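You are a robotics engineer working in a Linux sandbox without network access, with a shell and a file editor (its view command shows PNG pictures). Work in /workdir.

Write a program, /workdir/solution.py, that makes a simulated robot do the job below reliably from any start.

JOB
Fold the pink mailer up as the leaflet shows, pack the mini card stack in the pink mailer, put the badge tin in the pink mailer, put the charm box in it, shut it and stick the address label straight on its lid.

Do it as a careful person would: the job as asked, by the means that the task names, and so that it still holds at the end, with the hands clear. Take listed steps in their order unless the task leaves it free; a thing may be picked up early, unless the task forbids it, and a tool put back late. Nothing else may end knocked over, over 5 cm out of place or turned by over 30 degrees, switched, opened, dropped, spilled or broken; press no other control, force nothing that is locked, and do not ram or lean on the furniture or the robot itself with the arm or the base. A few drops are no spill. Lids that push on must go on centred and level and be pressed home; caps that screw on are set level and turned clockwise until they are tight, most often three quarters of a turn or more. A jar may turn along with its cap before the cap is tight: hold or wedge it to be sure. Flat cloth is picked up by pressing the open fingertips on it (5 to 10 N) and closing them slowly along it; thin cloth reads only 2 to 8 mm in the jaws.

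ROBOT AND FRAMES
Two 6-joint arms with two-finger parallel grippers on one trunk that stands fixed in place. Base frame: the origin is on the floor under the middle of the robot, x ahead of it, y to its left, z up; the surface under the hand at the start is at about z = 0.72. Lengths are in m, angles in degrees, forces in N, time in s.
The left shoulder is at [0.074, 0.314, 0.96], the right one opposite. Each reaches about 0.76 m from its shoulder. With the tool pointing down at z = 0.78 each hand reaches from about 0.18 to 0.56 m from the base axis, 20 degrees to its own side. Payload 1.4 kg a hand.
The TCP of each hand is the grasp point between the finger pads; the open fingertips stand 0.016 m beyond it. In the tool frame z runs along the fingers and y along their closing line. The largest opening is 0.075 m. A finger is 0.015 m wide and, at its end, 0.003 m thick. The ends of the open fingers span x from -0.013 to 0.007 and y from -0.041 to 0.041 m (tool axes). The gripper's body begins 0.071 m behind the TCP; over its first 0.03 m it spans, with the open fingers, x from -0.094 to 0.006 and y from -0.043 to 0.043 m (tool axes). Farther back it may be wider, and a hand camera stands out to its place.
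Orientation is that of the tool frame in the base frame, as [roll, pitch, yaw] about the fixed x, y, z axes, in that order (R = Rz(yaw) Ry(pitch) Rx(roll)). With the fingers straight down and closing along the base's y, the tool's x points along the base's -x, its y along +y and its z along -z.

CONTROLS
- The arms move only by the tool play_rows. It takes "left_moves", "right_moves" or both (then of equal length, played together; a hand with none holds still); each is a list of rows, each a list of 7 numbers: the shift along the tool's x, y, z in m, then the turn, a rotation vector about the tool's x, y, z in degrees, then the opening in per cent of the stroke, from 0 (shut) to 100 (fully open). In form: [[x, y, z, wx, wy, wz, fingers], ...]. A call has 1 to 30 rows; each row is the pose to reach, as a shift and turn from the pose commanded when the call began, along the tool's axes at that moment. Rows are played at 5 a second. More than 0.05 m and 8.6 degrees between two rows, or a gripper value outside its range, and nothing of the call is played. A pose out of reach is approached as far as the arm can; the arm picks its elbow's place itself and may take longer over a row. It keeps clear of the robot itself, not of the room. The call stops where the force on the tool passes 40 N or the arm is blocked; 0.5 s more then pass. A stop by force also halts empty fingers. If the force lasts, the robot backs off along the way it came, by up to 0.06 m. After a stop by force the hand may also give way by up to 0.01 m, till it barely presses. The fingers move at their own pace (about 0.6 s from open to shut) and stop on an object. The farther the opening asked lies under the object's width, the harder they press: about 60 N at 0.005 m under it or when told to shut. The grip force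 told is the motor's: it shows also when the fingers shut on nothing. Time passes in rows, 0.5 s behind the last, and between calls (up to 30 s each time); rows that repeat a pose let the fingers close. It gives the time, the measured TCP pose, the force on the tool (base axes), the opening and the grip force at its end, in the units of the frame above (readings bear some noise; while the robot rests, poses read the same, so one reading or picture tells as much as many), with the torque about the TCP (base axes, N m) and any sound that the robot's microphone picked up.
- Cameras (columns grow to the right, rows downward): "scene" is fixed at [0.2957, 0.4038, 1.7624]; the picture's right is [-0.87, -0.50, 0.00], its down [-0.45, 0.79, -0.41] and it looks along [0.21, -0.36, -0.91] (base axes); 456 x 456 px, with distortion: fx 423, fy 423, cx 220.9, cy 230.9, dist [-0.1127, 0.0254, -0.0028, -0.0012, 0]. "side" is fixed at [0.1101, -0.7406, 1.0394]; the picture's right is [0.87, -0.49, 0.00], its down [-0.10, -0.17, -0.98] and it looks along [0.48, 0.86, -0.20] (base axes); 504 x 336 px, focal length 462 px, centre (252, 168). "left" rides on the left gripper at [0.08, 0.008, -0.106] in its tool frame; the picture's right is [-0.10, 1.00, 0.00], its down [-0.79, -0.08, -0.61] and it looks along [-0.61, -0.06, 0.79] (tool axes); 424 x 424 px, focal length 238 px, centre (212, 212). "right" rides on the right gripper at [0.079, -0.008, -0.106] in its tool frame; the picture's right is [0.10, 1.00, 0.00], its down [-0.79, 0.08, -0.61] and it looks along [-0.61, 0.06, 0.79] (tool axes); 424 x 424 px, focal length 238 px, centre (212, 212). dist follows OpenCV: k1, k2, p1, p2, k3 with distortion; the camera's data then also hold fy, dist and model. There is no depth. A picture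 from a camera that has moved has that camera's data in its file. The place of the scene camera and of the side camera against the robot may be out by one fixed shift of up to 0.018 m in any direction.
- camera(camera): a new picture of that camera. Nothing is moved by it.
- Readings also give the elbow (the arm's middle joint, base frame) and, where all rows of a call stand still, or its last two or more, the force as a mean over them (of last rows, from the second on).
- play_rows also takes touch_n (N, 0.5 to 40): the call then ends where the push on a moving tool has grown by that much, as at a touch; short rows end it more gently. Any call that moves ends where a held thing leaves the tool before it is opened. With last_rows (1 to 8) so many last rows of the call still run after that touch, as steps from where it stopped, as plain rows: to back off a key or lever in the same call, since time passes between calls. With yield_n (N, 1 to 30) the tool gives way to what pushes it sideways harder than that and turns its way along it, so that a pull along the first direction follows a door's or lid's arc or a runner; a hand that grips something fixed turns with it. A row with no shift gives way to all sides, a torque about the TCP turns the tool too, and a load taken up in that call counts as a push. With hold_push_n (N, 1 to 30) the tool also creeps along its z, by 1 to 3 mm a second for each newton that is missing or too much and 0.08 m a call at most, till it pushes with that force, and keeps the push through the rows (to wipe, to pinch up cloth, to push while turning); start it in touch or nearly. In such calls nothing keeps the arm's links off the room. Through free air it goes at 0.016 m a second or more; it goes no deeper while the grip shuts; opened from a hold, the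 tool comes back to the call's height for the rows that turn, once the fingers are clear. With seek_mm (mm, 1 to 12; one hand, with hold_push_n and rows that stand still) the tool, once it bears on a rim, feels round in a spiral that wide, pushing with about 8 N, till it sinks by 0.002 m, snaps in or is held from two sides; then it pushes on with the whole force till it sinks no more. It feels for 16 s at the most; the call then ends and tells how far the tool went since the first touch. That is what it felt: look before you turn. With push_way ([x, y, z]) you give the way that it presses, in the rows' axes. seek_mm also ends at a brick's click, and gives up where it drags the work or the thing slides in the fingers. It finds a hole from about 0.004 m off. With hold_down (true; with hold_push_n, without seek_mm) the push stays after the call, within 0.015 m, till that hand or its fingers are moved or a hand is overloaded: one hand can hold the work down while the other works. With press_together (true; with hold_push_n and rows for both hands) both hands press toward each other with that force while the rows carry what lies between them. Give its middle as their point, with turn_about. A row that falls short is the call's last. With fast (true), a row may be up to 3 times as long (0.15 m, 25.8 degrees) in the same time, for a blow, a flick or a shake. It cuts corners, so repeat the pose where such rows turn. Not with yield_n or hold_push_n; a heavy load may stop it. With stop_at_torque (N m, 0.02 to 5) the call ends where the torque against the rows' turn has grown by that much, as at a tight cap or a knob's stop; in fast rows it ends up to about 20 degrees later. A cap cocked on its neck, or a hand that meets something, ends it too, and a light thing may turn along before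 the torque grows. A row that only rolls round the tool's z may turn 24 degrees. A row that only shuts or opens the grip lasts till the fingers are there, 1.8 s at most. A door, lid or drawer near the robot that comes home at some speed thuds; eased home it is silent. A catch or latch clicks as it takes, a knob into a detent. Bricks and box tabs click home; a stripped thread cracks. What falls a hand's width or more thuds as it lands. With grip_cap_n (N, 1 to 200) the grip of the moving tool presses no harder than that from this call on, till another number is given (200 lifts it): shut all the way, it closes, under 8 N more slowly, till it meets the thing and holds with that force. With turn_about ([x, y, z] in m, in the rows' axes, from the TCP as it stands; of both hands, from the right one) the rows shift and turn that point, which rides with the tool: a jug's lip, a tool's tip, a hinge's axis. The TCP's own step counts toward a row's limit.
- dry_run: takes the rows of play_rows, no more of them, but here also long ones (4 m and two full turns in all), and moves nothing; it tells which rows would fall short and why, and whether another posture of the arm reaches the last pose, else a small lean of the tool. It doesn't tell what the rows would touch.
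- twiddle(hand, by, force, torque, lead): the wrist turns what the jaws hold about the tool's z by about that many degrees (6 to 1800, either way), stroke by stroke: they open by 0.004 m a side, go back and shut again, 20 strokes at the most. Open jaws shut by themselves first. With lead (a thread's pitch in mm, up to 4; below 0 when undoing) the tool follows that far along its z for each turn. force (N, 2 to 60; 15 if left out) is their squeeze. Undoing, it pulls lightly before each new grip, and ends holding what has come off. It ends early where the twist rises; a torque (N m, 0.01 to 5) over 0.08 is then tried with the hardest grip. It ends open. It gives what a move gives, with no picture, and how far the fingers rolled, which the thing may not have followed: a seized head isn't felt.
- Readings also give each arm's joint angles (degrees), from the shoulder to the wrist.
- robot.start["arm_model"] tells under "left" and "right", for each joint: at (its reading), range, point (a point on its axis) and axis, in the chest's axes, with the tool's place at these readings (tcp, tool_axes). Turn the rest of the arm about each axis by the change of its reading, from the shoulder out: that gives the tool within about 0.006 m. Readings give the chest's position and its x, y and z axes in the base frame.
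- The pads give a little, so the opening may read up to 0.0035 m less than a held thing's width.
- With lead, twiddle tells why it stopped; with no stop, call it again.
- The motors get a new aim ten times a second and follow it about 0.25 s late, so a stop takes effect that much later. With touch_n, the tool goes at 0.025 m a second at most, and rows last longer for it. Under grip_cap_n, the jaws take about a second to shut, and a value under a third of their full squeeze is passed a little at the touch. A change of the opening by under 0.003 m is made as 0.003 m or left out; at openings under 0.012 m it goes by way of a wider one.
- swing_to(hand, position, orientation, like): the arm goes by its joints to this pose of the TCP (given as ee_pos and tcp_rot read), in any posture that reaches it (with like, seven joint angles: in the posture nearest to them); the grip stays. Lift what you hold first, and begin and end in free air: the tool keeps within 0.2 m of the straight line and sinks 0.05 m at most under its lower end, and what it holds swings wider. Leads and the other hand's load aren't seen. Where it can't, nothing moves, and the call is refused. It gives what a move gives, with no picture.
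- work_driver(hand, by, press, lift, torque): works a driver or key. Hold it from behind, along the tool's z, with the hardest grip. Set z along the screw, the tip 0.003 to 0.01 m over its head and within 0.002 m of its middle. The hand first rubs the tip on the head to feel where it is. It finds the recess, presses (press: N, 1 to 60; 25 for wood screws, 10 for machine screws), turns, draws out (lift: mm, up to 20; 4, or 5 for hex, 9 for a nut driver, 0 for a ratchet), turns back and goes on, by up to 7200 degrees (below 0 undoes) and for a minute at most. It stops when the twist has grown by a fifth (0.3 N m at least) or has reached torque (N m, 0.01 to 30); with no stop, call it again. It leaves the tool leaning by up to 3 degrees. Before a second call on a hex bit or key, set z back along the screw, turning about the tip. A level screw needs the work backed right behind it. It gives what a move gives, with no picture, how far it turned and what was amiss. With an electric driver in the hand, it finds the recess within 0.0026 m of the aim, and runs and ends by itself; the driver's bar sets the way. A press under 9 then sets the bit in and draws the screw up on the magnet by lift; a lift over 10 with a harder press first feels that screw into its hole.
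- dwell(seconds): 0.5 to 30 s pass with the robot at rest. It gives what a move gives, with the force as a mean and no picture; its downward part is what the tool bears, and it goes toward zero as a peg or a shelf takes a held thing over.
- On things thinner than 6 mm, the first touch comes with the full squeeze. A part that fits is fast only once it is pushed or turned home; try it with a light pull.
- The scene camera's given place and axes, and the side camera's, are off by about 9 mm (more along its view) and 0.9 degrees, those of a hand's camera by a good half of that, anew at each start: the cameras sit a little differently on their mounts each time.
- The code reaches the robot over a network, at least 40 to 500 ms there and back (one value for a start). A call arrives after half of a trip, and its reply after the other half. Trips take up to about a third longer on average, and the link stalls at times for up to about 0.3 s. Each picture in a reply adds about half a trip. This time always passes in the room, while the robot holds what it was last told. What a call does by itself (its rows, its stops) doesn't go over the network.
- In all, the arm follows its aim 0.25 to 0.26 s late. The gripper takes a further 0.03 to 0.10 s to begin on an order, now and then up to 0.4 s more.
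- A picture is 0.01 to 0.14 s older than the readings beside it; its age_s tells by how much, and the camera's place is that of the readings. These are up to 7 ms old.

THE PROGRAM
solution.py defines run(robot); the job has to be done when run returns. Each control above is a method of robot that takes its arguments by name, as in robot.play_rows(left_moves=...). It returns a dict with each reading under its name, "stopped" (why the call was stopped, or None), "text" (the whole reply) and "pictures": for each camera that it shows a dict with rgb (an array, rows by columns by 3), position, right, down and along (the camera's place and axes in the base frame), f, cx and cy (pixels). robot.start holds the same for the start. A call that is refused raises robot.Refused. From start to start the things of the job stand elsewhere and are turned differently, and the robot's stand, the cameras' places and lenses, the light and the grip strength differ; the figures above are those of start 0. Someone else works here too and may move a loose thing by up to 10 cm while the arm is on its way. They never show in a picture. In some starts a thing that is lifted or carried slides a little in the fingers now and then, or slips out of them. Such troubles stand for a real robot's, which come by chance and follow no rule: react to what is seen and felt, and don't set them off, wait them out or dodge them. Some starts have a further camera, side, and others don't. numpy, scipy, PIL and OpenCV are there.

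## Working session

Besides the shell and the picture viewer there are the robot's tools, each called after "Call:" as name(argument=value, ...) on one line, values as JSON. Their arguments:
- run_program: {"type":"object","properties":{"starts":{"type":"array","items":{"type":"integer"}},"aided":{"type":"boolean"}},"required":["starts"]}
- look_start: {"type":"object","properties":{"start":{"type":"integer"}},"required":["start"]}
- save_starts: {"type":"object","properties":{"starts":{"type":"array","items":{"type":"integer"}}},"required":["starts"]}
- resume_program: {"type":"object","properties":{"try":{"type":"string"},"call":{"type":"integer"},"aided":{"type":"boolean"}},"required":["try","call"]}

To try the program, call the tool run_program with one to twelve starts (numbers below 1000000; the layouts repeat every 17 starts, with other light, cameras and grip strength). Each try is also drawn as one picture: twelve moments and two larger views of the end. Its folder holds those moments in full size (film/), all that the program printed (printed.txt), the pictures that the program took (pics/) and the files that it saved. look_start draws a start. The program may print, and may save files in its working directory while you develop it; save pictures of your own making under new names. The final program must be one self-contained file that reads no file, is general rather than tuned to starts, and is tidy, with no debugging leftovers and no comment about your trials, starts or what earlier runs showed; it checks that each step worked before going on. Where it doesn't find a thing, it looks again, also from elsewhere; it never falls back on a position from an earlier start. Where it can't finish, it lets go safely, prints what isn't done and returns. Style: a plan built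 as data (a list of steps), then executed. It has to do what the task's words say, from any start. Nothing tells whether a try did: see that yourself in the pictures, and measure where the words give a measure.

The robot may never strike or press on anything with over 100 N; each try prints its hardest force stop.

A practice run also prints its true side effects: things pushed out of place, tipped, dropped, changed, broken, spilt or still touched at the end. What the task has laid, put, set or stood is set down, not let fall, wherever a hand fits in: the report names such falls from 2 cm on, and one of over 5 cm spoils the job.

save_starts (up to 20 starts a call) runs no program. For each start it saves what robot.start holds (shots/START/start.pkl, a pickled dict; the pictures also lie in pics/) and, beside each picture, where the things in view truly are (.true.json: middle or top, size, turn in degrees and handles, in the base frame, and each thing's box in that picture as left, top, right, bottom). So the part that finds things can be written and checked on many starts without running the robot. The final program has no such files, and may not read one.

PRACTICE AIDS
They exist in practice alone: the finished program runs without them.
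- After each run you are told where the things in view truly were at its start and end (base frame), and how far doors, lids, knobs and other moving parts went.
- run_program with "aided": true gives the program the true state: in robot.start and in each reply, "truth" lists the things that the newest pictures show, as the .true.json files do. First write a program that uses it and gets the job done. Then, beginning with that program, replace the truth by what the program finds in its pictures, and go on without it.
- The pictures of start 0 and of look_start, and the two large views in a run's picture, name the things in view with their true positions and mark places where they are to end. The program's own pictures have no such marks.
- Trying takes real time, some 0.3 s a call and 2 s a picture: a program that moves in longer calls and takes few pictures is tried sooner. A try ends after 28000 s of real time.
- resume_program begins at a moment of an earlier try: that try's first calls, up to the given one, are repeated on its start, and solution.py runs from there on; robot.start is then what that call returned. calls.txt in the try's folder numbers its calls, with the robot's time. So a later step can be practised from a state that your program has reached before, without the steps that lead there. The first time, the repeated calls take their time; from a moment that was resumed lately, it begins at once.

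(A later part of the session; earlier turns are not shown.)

```bash
cd /workdir; cat src/d_see.py
```

```text
# ---------------------------------------------------------------- seeing the mailer

COLOURS = {"pink": (190, 146, 158), "wood": (175, 155, 122), "white": (205, 205, 205), "paper": (160, 156, 150),
           "slate": (62, 66, 75), "blue": (55, 79, 110), "yellow": (195, 172, 68), "purple": (102, 70, 142),
           "teal": (50, 115, 118), "black": (32, 32, 33), "floor": (75, 58, 38), "red": (150, 85, 85)}


class Picture:
    """A picture, its camera's pose, and how pink each of its pixels is."""

    def __init__(self, data):
        self.rgb = np.asarray(data["rgb"], np.float32)
        self.focal, self.centre = vec(data["f"], data.get("fy", data["f"])), vec(data["cx"], data["cy"]) - 0.5
        self.distortion = np.zeros(5) if data.get("dist") is None else data["dist"]
        self.pose = self.given = camera_pose(data)
        red, green, blue = np.moveaxis(cv2.GaussianBlur(self.rgb, (0, 0), 0.6), -1, 0)
        magenta = np.sqrt(red * blue) - green
        clear = (magenta > 0.12 * green + 3) & (red > blue) & (red > 70)
        self.pink = magenta / (np.median(magenta[clear]) if clear.sum() > 200 else 35)
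        self.cast = np.median(self.rgb[clear], axis=0) / COLOURS["pink"] if clear.sum() > 200 else np.ones(3)
        dark = (red < 0.42 * np.percentile(red, 85)) & (self.pink < 0.4)
        self.hidden = cv2.dilate(cv2.morphologyEx(dark.astype(np.uint8), cv2.MORPH_OPEN, np.ones((6, 6))), np.ones((7, 7)))
        self.covered = np.pad(np.zeros(np.subtract(red.shape, 4), np.uint8), 2, constant_values=1)
        self.hidden |= self.covered

    @property
    def eye(self):
        return self.pose[:3, 3]

    def project(self, points):
        local = (points - self.eye) @ self.pose[:3, :3]
        x, y = np.moveaxis(np.clip(local[..., :2] / np.maximum(local[..., 2:], 1), -1.3, 1.3), -1, 0)
        k1, k2, p1, p2, k3 = self.distortion
        r = x * x + y * y
        radial = 1 + r * (k1 + r * (k2 + r * k3))
        return np.stack([x * radial + 2 * p1 * x * y + p2 * (r + 2 * x * x),
                         y * radial + 2 * p2 * x * y + p1 * (r + 2 * y * y)], -1) * self.focal + self.centre

    def at(self, image, pixels, order=1):
        return map_coordinates(image, np.moveaxis(pixels[..., ::-1], -1, 0), order=order, mode="nearest")

    def hide(self, centres, radii):
        """Mark the pixels that these balls cover."""
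        depths = (centres - self.eye) @ self.pose[:3, 2]
        for pixel, radius, depth in zip(self.project(centres), radii, depths):
            if depth > 1.5 * radius + 20:
                cv2.circle(self.covered, tuple(int(round(p)) for p in pixel), int(self.focal[0] * (radius + 2) / depth + 1), 1, -1)
        self.hidden |= self.covered


def card_model():
    """Points along all panels' outlines with their outward directions, and the planes that bound each panel."""
    owners, points, outward, planes = [], [], [], np.tile(vec(0, 0, 0, -1), (len(PANELS), 10, 1))
    for index, panel in enumerate(PANELS.values()):
        planes[index, :2] = (0, 0, 1, -CARD / 2), (0, 0, -1, -CARD / 2)
        for k, (a, b) in enumerate(zip(panel.outline, np.roll(panel.outline, -1, 0))):
            normal = np.r_[unit(b - a)[::-1] * (1, -1), 0]
            planes[index, 2 + k] = np.r_[normal, -normal[:2] @ a]
            count = int(np.linalg.norm(b - a) / 5)
            for share in (np.arange(count) + 0.5) / max(count, 1):
                owners.append(index), points.append(np.r_[a + (b - a) * share, 0]), outward.append(normal)
    return np.array(owners), np.array(points), np.array(outward), planes


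OWNERS, OUTLINE, OUTWARD, PLANES = card_model()


def carried_by(hinge):
    """The panels that turn with a hinge."""
    names = [hinge]
    for name, panel in PANELS.items():
        names += [name] * (panel.parent in names)
    return names


CARRIED = {hinge: np.isin(list(PANELS), carried_by(hinge)) for hinge in PANELS}
Edges = namedtuple("Edges", "owners points outward pixels normals slopes")


def first_hits(frames, eye, points):
    """For the lines of sight through points: the panel met first (-1 for none), and whether on one of its faces."""
    planes = (PLANES @ inv(frames)).reshape(-1, 4).astype(np.float32)
    rates = ((points - eye).astype(np.float32) @ planes[:, :3].T).reshape(-1, *PLANES.shape[:2])
    rates[np.abs(rates) < 1e-6] = 1e-6
    crossings = -(planes @ np.r_[eye, 1].astype(np.float32)).reshape(PLANES.shape[:2]) / rates
    entries, exits = np.where(rates < 0, crossings, 0), np.where(rates > 0, crossings, np.inf).min(-1)
    depths = entries.max(-1)
    depths[depths >= exits] = np.inf
    panels, rays = depths.argmin(1), np.arange(len(points))
    met = np.isfinite(depths[rays, panels])
    return np.where(met, panels, -1), met & (entries[rays, panels].argmax(-1) < 2)


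def visible_edges(picture, mailer, among=slice(None)):
    """The points at which a pink face should border on something else in a picture."""
    frames = np.array(list(mailer.frames().values()))
    owners, own = OWNERS[among], frames[OWNERS[among]]
    points = own[:, :3, 3] + np.einsum("nij,nj->ni", own[:, :3, :3], OUTLINE[among])
    outward = np.einsum("nij,nj->ni", own[:, :3, :3], OUTWARD[among])
    points += own[:, :3, 2] * CARD / 2 * np.sign(((picture.eye - points) * own[:, :3, 2]).sum(1))[:, None]
    pixels = picture.project(points)
    rates = np.stack([picture.project(points + step) - pixels for step in np.eye(3)], -1)
    along = np.einsum("nij,nj->ni", rates, np.cross(own[:, :3, 2], outward))
    normals = unit(along[:, ::-1] * (1, -1) + 1e-9)
    slopes = np.einsum("ni,nij->nj", normals, rates)
    scale = (slopes * outward).sum(1, keepdims=True)
    edges = Edges(owners, points, outward, pixels, normals * np.sign(scale), slopes * np.sign(scale))
    keep = np.flatnonzero((picture.at(picture.hidden, pixels, 0) == 0) & (np.abs(scale[:, 0]) > 0.15) & (np.linalg.norm(along, axis=1) > 0.15))
    step = outward[keep] / np.abs(scale[keep])
    keep = keep[(seen := ~first_hits(frames, picture.eye, points[keep] + 2.4 * step)[1])]
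    inside, face = first_hits(frames, picture.eye, points[keep] - 2 * step[seen])
    return Edges(*[field[keep[face & (inside == owners[keep])]] for field in edges])


def edge_offsets(picture, edges, reach):
    """How far outward of each expected edge the pink ends in the picture, and how clearly."""
    steps = np.arange(-reach - 2, reach + 2.1, 0.5)
    pixels = edges.pixels[:, None] + steps[:, None] * edges.normals[:, None]
    pink = picture.at(picture.pink, pixels)
    capped = np.clip(pink, 0, 0.8) / 0.8
    clearness = (capped[:, :-8] + capped[:, 1:-7] + capped[:, 2:-6]) / 3 - np.minimum(capped[:, 6:-2], capped[:, 8:])
    fall = pink[:, 2:-6] - pink[:, 6:-2]
    rating = np.clip(clearness, 0, 1) * np.clip(fall, 0, 1.5) * np.exp(-(steps[4:-4] / reach) ** 2) * (picture.at(picture.hidden, pixels[:, 4:-4], 0) == 0)
    rows, best = np.arange(len(pink)), np.clip(rating.argmax(1), 1, len(steps) - 10)
    before, peak, after = (fall[rows, best + k] for k in (-1, 0, 1))
    offsets = steps[4 + best] + np.clip(0.25 * (after - before) / np.maximum(2 * peak - before - after, 1e-3), -0.75, 0.75)
    return offsets, np.clip(clearness[rows, best], 0, 1) * (rating[rows, best] > 0.03)


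def agreement(picture, mailer, among=slice(None), reach=2.5):
    """For each edge point that should be in view, how well the picture bears it out (0 to 1)."""
    offsets, clearness = edge_offsets(picture, visible_edges(picture, mailer, among), reach)
    return np.clip(clearness / 0.6, 0, 1) / (1 + (offsets / (0.7 * reach)) ** 4)


def scan(picture, pose, ranges, steps, radius, template):
    """The pose, within ranges of x, y and heading, at which a template's points meet the highest values.

    For each step's size the template gives images, points in the thing's frame, and their weights.
    """
    scale = picture.focal[0] / np.linalg.norm(picture.eye - pose[:3, 3])
    for step in steps:
        sizes = vec(step, step, np.degrees(step / radius))
        x, y, heading = grid(*[np.arange(-n, n + 1) * size for n, size in zip(np.ceil(ranges / sizes), sizes)])
        poses, ratings = pose @ shift(x, y) @ turn(2, heading), 0
        for image, points, weights in template(step):
            blurred = cv2.GaussianBlur(image, (0, 0), max(0.5 * step * scale, 0.6))
            ratings += np.concatenate([picture.at(blurred, picture.project(apply(part, points)), int(step * scale < 1.5)) @ weights
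                                       for part in np.array_split(poses, len(poses) // 2000 + 1)])
        pose, ranges = poses[ratings.argmax()], 1.4 * sizes * (np.asarray(ranges) > 0)
    return pose


def search(picture, mailer, distance, angle):
    """The mailer moved over the table, by up to this distance and angle, to where its outline suits the picture best."""
    pink = np.where(picture.hidden, 0.5, np.clip(picture.pink * 2 - 0.5, 0, 1)).astype(np.float32)
    frames = np.array(list(mailer.frames().values()))
    points = frames[OWNERS, :3, 3] + np.einsum("nij,nj->ni", frames[OWNERS, :3, :3], OUTLINE)
    outward = np.einsum("nij,nj->ni", frames[OWNERS, :3, :3], OUTWARD)
    rim = np.flatnonzero(first_hits(frames, picture.eye, points + 10 * outward)[0] < 0)
    rim = rim[::len(rim) // 120 + 1]
    pairs = apply(inv(mailer.pose), np.concatenate([points[rim] - 9 * outward[rim], points[rim] + 9 * outward[rim]]))
    return mailer.folded({}, scan(picture, mailer.pose, (distance, distance, angle), (14, 6, 2.5), 170,
                                  lambda step: [(pink, pairs, np.repeat([1, -1], len(rim)))]))


def fit(picture, mailer, spread, hinges, reaches=(10, 7, 5, 4, 3, 3), start=None):
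    """The mailer adjusted to a picture's edges, and the information that these hold on its pose and the named hinges.

    `spread` tells how unsure its pose is (shifts and turns in its own frame), `hinges` how unsure each angle.
    """
    weights, state = np.r_[spread, list(hinges.values())] ** -2.0, start or mailer
    for reach in reaches:
        edges, frames = visible_edges(picture, state), state.frames()
        offsets, clearness = edge_offsets(picture, edges, reach)
        turning = [np.radians(np.cross(edges.points - frame[:3, 3], edges.slopes) @ frame[:3, :3])
                   for frame in [state.pose] + [frames[name] for name in hinges]]
        rates = np.column_stack([edges.slopes @ state.pose[:3, :3], turning[0]]
                                + [-rate[:, 1] * CARRIED[name][edges.owners] for name, rate in zip(hinges, turning[1:])])
        known = np.r_[six_of(inv(mailer.pose) @ state.pose), [state.angles[name] - mailer.angles[name] for name in hinges]]
        change = np.zeros(len(weights))
        for tolerance in np.linspace(reach, max(reach / 4, 0.8), 5):
            trust = 0.4 * clearness ** 2 / (1 + ((offsets - rates @ change) / tolerance) ** 2) ** 2
            information = rates.T @ (trust[:, None] * rates)
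            change = np.linalg.solve(information + np.diag(weights), rates.T @ (trust * offsets) - weights * known)
        state = state.folded({name: state.angles[name] + step for name, step in zip(hinges, change[6:])}, state.pose @ pose_of(change[:6]))
    return state, information


# ---------------------------------------------------------------- calibrating

ARM_SPREAD = np.repeat(vec(2, 2, 10, 1, 6, 0.6), 3)
SCENE_SPREAD = np.repeat(vec(14, 1.0), 3)
HAND_JITTER = np.repeat(vec(0.7, 0.2), 3)
SEEN_FINGERTIPS = vec((4.7, -39.2, 14.8), (4.7, 39.2, 14.8))
LINE_OF_SIGHT = unit(vec(-0.3, 0, 1))
Sighting = namedtuple("Sighting", "side picture joints mailer weight")


def photograph(cell, side=None):
    """A picture of one hand's camera or of the scene camera, with the camera's calibrated pose and the arms marked."""
    name = SIDE.get(side, "scene")
    for _ in range(4 if side else 0):
        before = cell.arms[side].reading
        cell.wait(0.5)
        if np.abs(cell.arms[side].reading - before).max() < 1:
            break
    picture = Picture(cell.call("camera", camera=name)["pictures"][name])
    picture.cast = cell.casts.setdefault(name, picture.cast)
    picture.pose = cell.arms[side].pose @ cell.arms[side].true_lens() if side else picture.given @ pose_of(cell.scene_error)
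    for other in set(SIDE) - {side}:
        arm = cell.arms[other]
        links = arm.true_links(arm.joints)
        picture.hide(*arm.balls(links, arm.width))
        for a, b in zip(links[1:3], links[2:4]):
            picture.hide(np.linspace(a[:3, 3], b[:3, 3], 10), np.full(10, 35))
    return picture


def viewing(cell, side, point, distances, attitudes, cost=0.0):
    """The best of the poses in which a hand's camera sees a point from one of these distances, clear of the fingers."""
    lens = cell.arms[side].lens[:3, 3]
    poses = np.concatenate([placed(attitudes, point, lens + distance * LINE_OF_SIGHT) for distance in distances])
    cost = (cost + np.zeros((len(distances), len(attitudes))) + np.arange(len(distances))[:, None]).ravel()
    return cell.choose(side, [Stage(poses, OPEN, cell.mailer, (), cost), Stage(shift(z=-35) @ poses, OPEN, cell.mailer)])[0].poses


def fingertip_pixels(pictures, arm):
    """Where the open fingers end in a hand's pictures; they are what stays dark in all of them."""
    light = np.percentile([picture.rgb.max(2) for picture in pictures], 75, axis=0).astype(np.float32)
    found = []
    for u, v in pictures[0].project(apply(pictures[0].pose @ inv(arm.lens), SEEN_FINGERTIPS)).astype(int) - 45:
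        window = cv2.resize(light[v:v + 100, u:u + 90], None, fx=4, fy=4)
        labels = cv2.connectedComponents((window < (np.percentile(window, 2) + np.median(window[:200])) / 2).astype(np.uint8))[1]
        rows, columns = np.nonzero(labels == np.bincount(labels[-1], minlength=2)[1:].argmax() + 1)
        if not len(rows) or rows.min() == 0:
            raise Trouble(f"the {arm.name} hand's fingertips are not seen")
        found.append((u + (columns[rows < rows.min() + 5].mean() + 0.5) / 4 - 0.5, v + rows.min() / 4 - 0.5))
    return np.array(found)


def sight(cell, side):
    """How the flat mailer lies before a camera, and how much that finding counts; None if it is not made out."""
    picture = photograph(cell, side)
    mailer, information = fit(picture, cell.mailer, (40, 40, 20, 4, 4, 8), {}, (16, 12, 9, 6, 4, 3, 2, 2), search(picture, cell.mailer, 42, 9))
    borne_out = agreement(picture, mailer)
    if borne_out.sum() < 35 or borne_out.mean() < 0.7:
        return None
    doubt = inv(information + 1e-4 * np.eye(6))
    if side:
        tool = inv(mailer.pose) @ cell.arms[side].pose
        lever = np.transpose([six_of(tool @ pose_of(step) @ inv(tool)) for step in np.diag(HAND_JITTER)])
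        doubt += lever @ lever.T
    return Sighting(side, picture, side and cell.arms[side].joints, inv(picture.pose) @ mailer.pose, inv(np.linalg.cholesky(doubt)))


def explain(cell, sightings, fingertips):
    """Adjust the arms, the cameras and the mailer's place to all sightings; tells how badly each is then met."""
    def misfits(values):
        cell.arms[LEFT].errors, cell.arms[RIGHT].errors, cell.scene_error, place = np.split(values, (18, 36, 42))
        cell.mailer = Mailer(flat_pose(*place))
        cameras = {None: iter([s.picture.given @ pose_of(cell.scene_error) for s in sightings if not s.side])}
        for side in {s.side for s in sightings} - {None}:
            arm = cell.arms[side]
            cameras[side] = iter(arm.true_links(np.array([s.joints for s in sightings if s.side == side]))[-1] @ arm.true_lens())
        parts = [s.weight @ six_of(inv(next(cameras[s.side]) @ s.mailer) @ cell.mailer.pose) for s in sightings]
        for side, (picture, pixels) in fingertips.items():
            seen = picture.project(apply(picture.pose @ inv(cell.arms[side].true_lens()), SEEN_FINGERTIPS))
            parts.append((seen - pixels).ravel() / 0.5)
        return np.concatenate(parts + [values[:42] / np.r_[ARM_SPREAD, ARM_SPREAD, SCENE_SPREAD]])

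    start = np.r_[cell.arms[LEFT].errors, cell.arms[RIGHT].errors, cell.scene_error, cell.mailer.pose[:2, 3], heading_of(cell.mailer.pose)]
    best = least_squares(misfits, start, loss="soft_l1", f_scale=2.5, x_scale="jac", max_nfev=8).x
    return np.linalg.norm(misfits(best)[:6 * len(sightings)].reshape(-1, 6), axis=1)


def varied_views(cell, side, count):
    """Poses for looking at the flat mailer whose joint angles differ as much as they can."""
    attitudes = ATTITUDES[-ATTITUDES[:, 2, 2] > cos(50)]
    lens = cell.arms[side].lens[:3, 3]
    poses = np.concatenate([placed(attitudes, apply(cell.mailer.pose, vec(x, side * y, 0)), lens + 250 * LINE_OF_SIGHT)
                            for x, y in ((-40, 0), (0, 90), (60, 0), (110, 40))])
    joints, cost = cell.rate(side, Stage(poses, OPEN, cell.mailer))
    good = np.flatnonzero(cost + cell.rate(side, Stage(shift(z=-45) @ poses, OPEN, cell.mailer))[1] < 1)
    if len(good) < count:
        raise Trouble(f"the {SIDE[side]} hand cannot get a view of the mailer")
    chosen = [good[np.linalg.norm(joints[good] - np.median(joints[good], axis=0), axis=1).argmin()]]
    while len(chosen) < count:
        chosen.append(good[np.linalg.norm((joints[good, None] - joints[chosen]) * (1, 1, 1, 1, 1, 0.6), axis=2).min(1).argmax()])
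    return poses[chosen[:1] + sorted(chosen[1:], key=lambda i: joints[i, 5])]


def calibrate(cell):
    """Find the flat mailer and, by looking at it from many sides, the errors of the arms and of the cameras."""
    for side in SIDE:
        cell.park(side)
    cell.mailer = search(photograph(cell), Mailer(flat_pose(360, -90, 0)), 240, 54)
    sightings, fingertips = [sight(cell, None)], {}
    if sightings[0] is None:
        raise Trouble("the flat mailer is not seen")
    for side in SIDE:
        for pose in varied_views(cell, side, 7):
            cell.travel(side, pose, OPEN)
            sightings += filter(None, [sight(cell, side)])
            misfits = explain(cell, sightings, fingertips)
        pictures = [s.picture for s in sightings if s.side == side]
        if len(pictures) < 5:
            raise Trouble(f"the {SIDE[side]} camera has too few good views of the mailer")
        fingertips[side] = pictures[0], fingertip_pixels(pictures, cell.arms[side])
        cell.park(side)
    misfits = explain(cell, sightings + list(filter(None, [sight(cell, None)])), fingertips)
    say("   misfits", misfits)
    if np.sort(misfits)[-2] > 6 or misfits[[0, -1]].max() > 6:
        raise Trouble("the pictures of the mailer do not agree")


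# ---------------------------------------------------------------- following the mailer

def swept(picture, mailer, paths):
    """Of several ways in which the mailer may be folded, the one that the picture bears out best."""
    return mailer.folded(max(paths, key=lambda angles: (agreement(picture, mailer.folded(angles), reach=3) - 0.4).sum()))


def span(hinge, low, high):
    """Angles of a hinge between two bounds, in steps that suit the length of what it carries."""
    step = 2 if hinge in ("back wall", "lid") or "outer" in hinge else 3.5
    return [{hinge: angle} for angle in np.arange(low, high + 1, step)]


def follow_mailer(picture, mailer, choices, moved, height):
    """The mailer as a picture shows it, how well it does, and how unsure the pose and the angles then are."""
    hinges = {name: 0.7 + angle / 25 for name, angle in list(mailer.angles.items())[1:] if angle > 2}
    hinges.update({name: 12 for paths in choices for name in paths[0]})
    spread = np.r_[moved, moved, height, height / 3, height / 3, moved / 2]
    state = search(picture, mailer, moved, moved / 3) if moved > 10 else mailer
    state = fit(picture, state, spread, hinges, (10, 7, 5))[0]
    for paths in choices:
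        state = swept(picture, state, paths + [{}])
    guess = mailer.folded({name: state.angles[name] for paths in choices for name in paths[0]})
    state, information = fit(picture, guess, spread, hinges, (5, 4, 3, 3), state)
    doubts = np.sqrt(np.diag(inv(information + np.diag(np.r_[spread, list(hinges.values())] ** -2.0))))
    return state, agreement(picture, state), dict(zip(hinges, doubts[6:]), pose=np.linalg.norm(doubts[[0, 1, 5]]))


def look(cell, side=None, choices=(), moved=14.0):
    """Bring the model of the mailer up to date with a new picture; tells how unsure its pose and angles remain.

    `choices` are lists of ways in which parts of it may be folded. If it is not where it was, it is looked for.
    """
    picture = photograph(cell, side)
    for reach in (moved, 130):
        guess = cell.mailer if reach == moved else search(photograph(cell), cell.mailer, reach, 36)
        state, borne_out, doubts = follow_mailer(picture, guess, choices, max(moved, 14 * (reach != moved)), 3.0 if side else 0.7)
        cell.looked(picture, state, borne_out, doubts)
        if borne_out.sum() > 25 and borne_out.mean() > 0.6:
            cell.mailer = state
            return doubts
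    raise Trouble("the mailer is not made out")
```

```bash
cd /workdir; cat dev/m.sh dev/mk2.py; wc -l dev/sim.py
```

```text
#!/bin/bash
cd /workdir; python3 dev/loc2.py "$@" 2>&1 | grep -v '^  File\|^    [a-z~^]\|^ *[~^]\|^Traceback' | sed 's/ 721.4\]/]/; s/ 0\.0 / /' | cut -c1-${W:-230}
import sys,os
d=os.path.dirname(os.path.abspath(__file__))+'/../src/'
def source(extra): return '\n\n'.join(open(d+f).read() for f in sorted(x for x in os.listdir(d) if x[0]<'x' and x.endswith('.py'))+list(extra))
if __name__=='__main__': open(d+'../solution.py','w').write(source(sys.argv[1:]))
270 dev/sim.py
```

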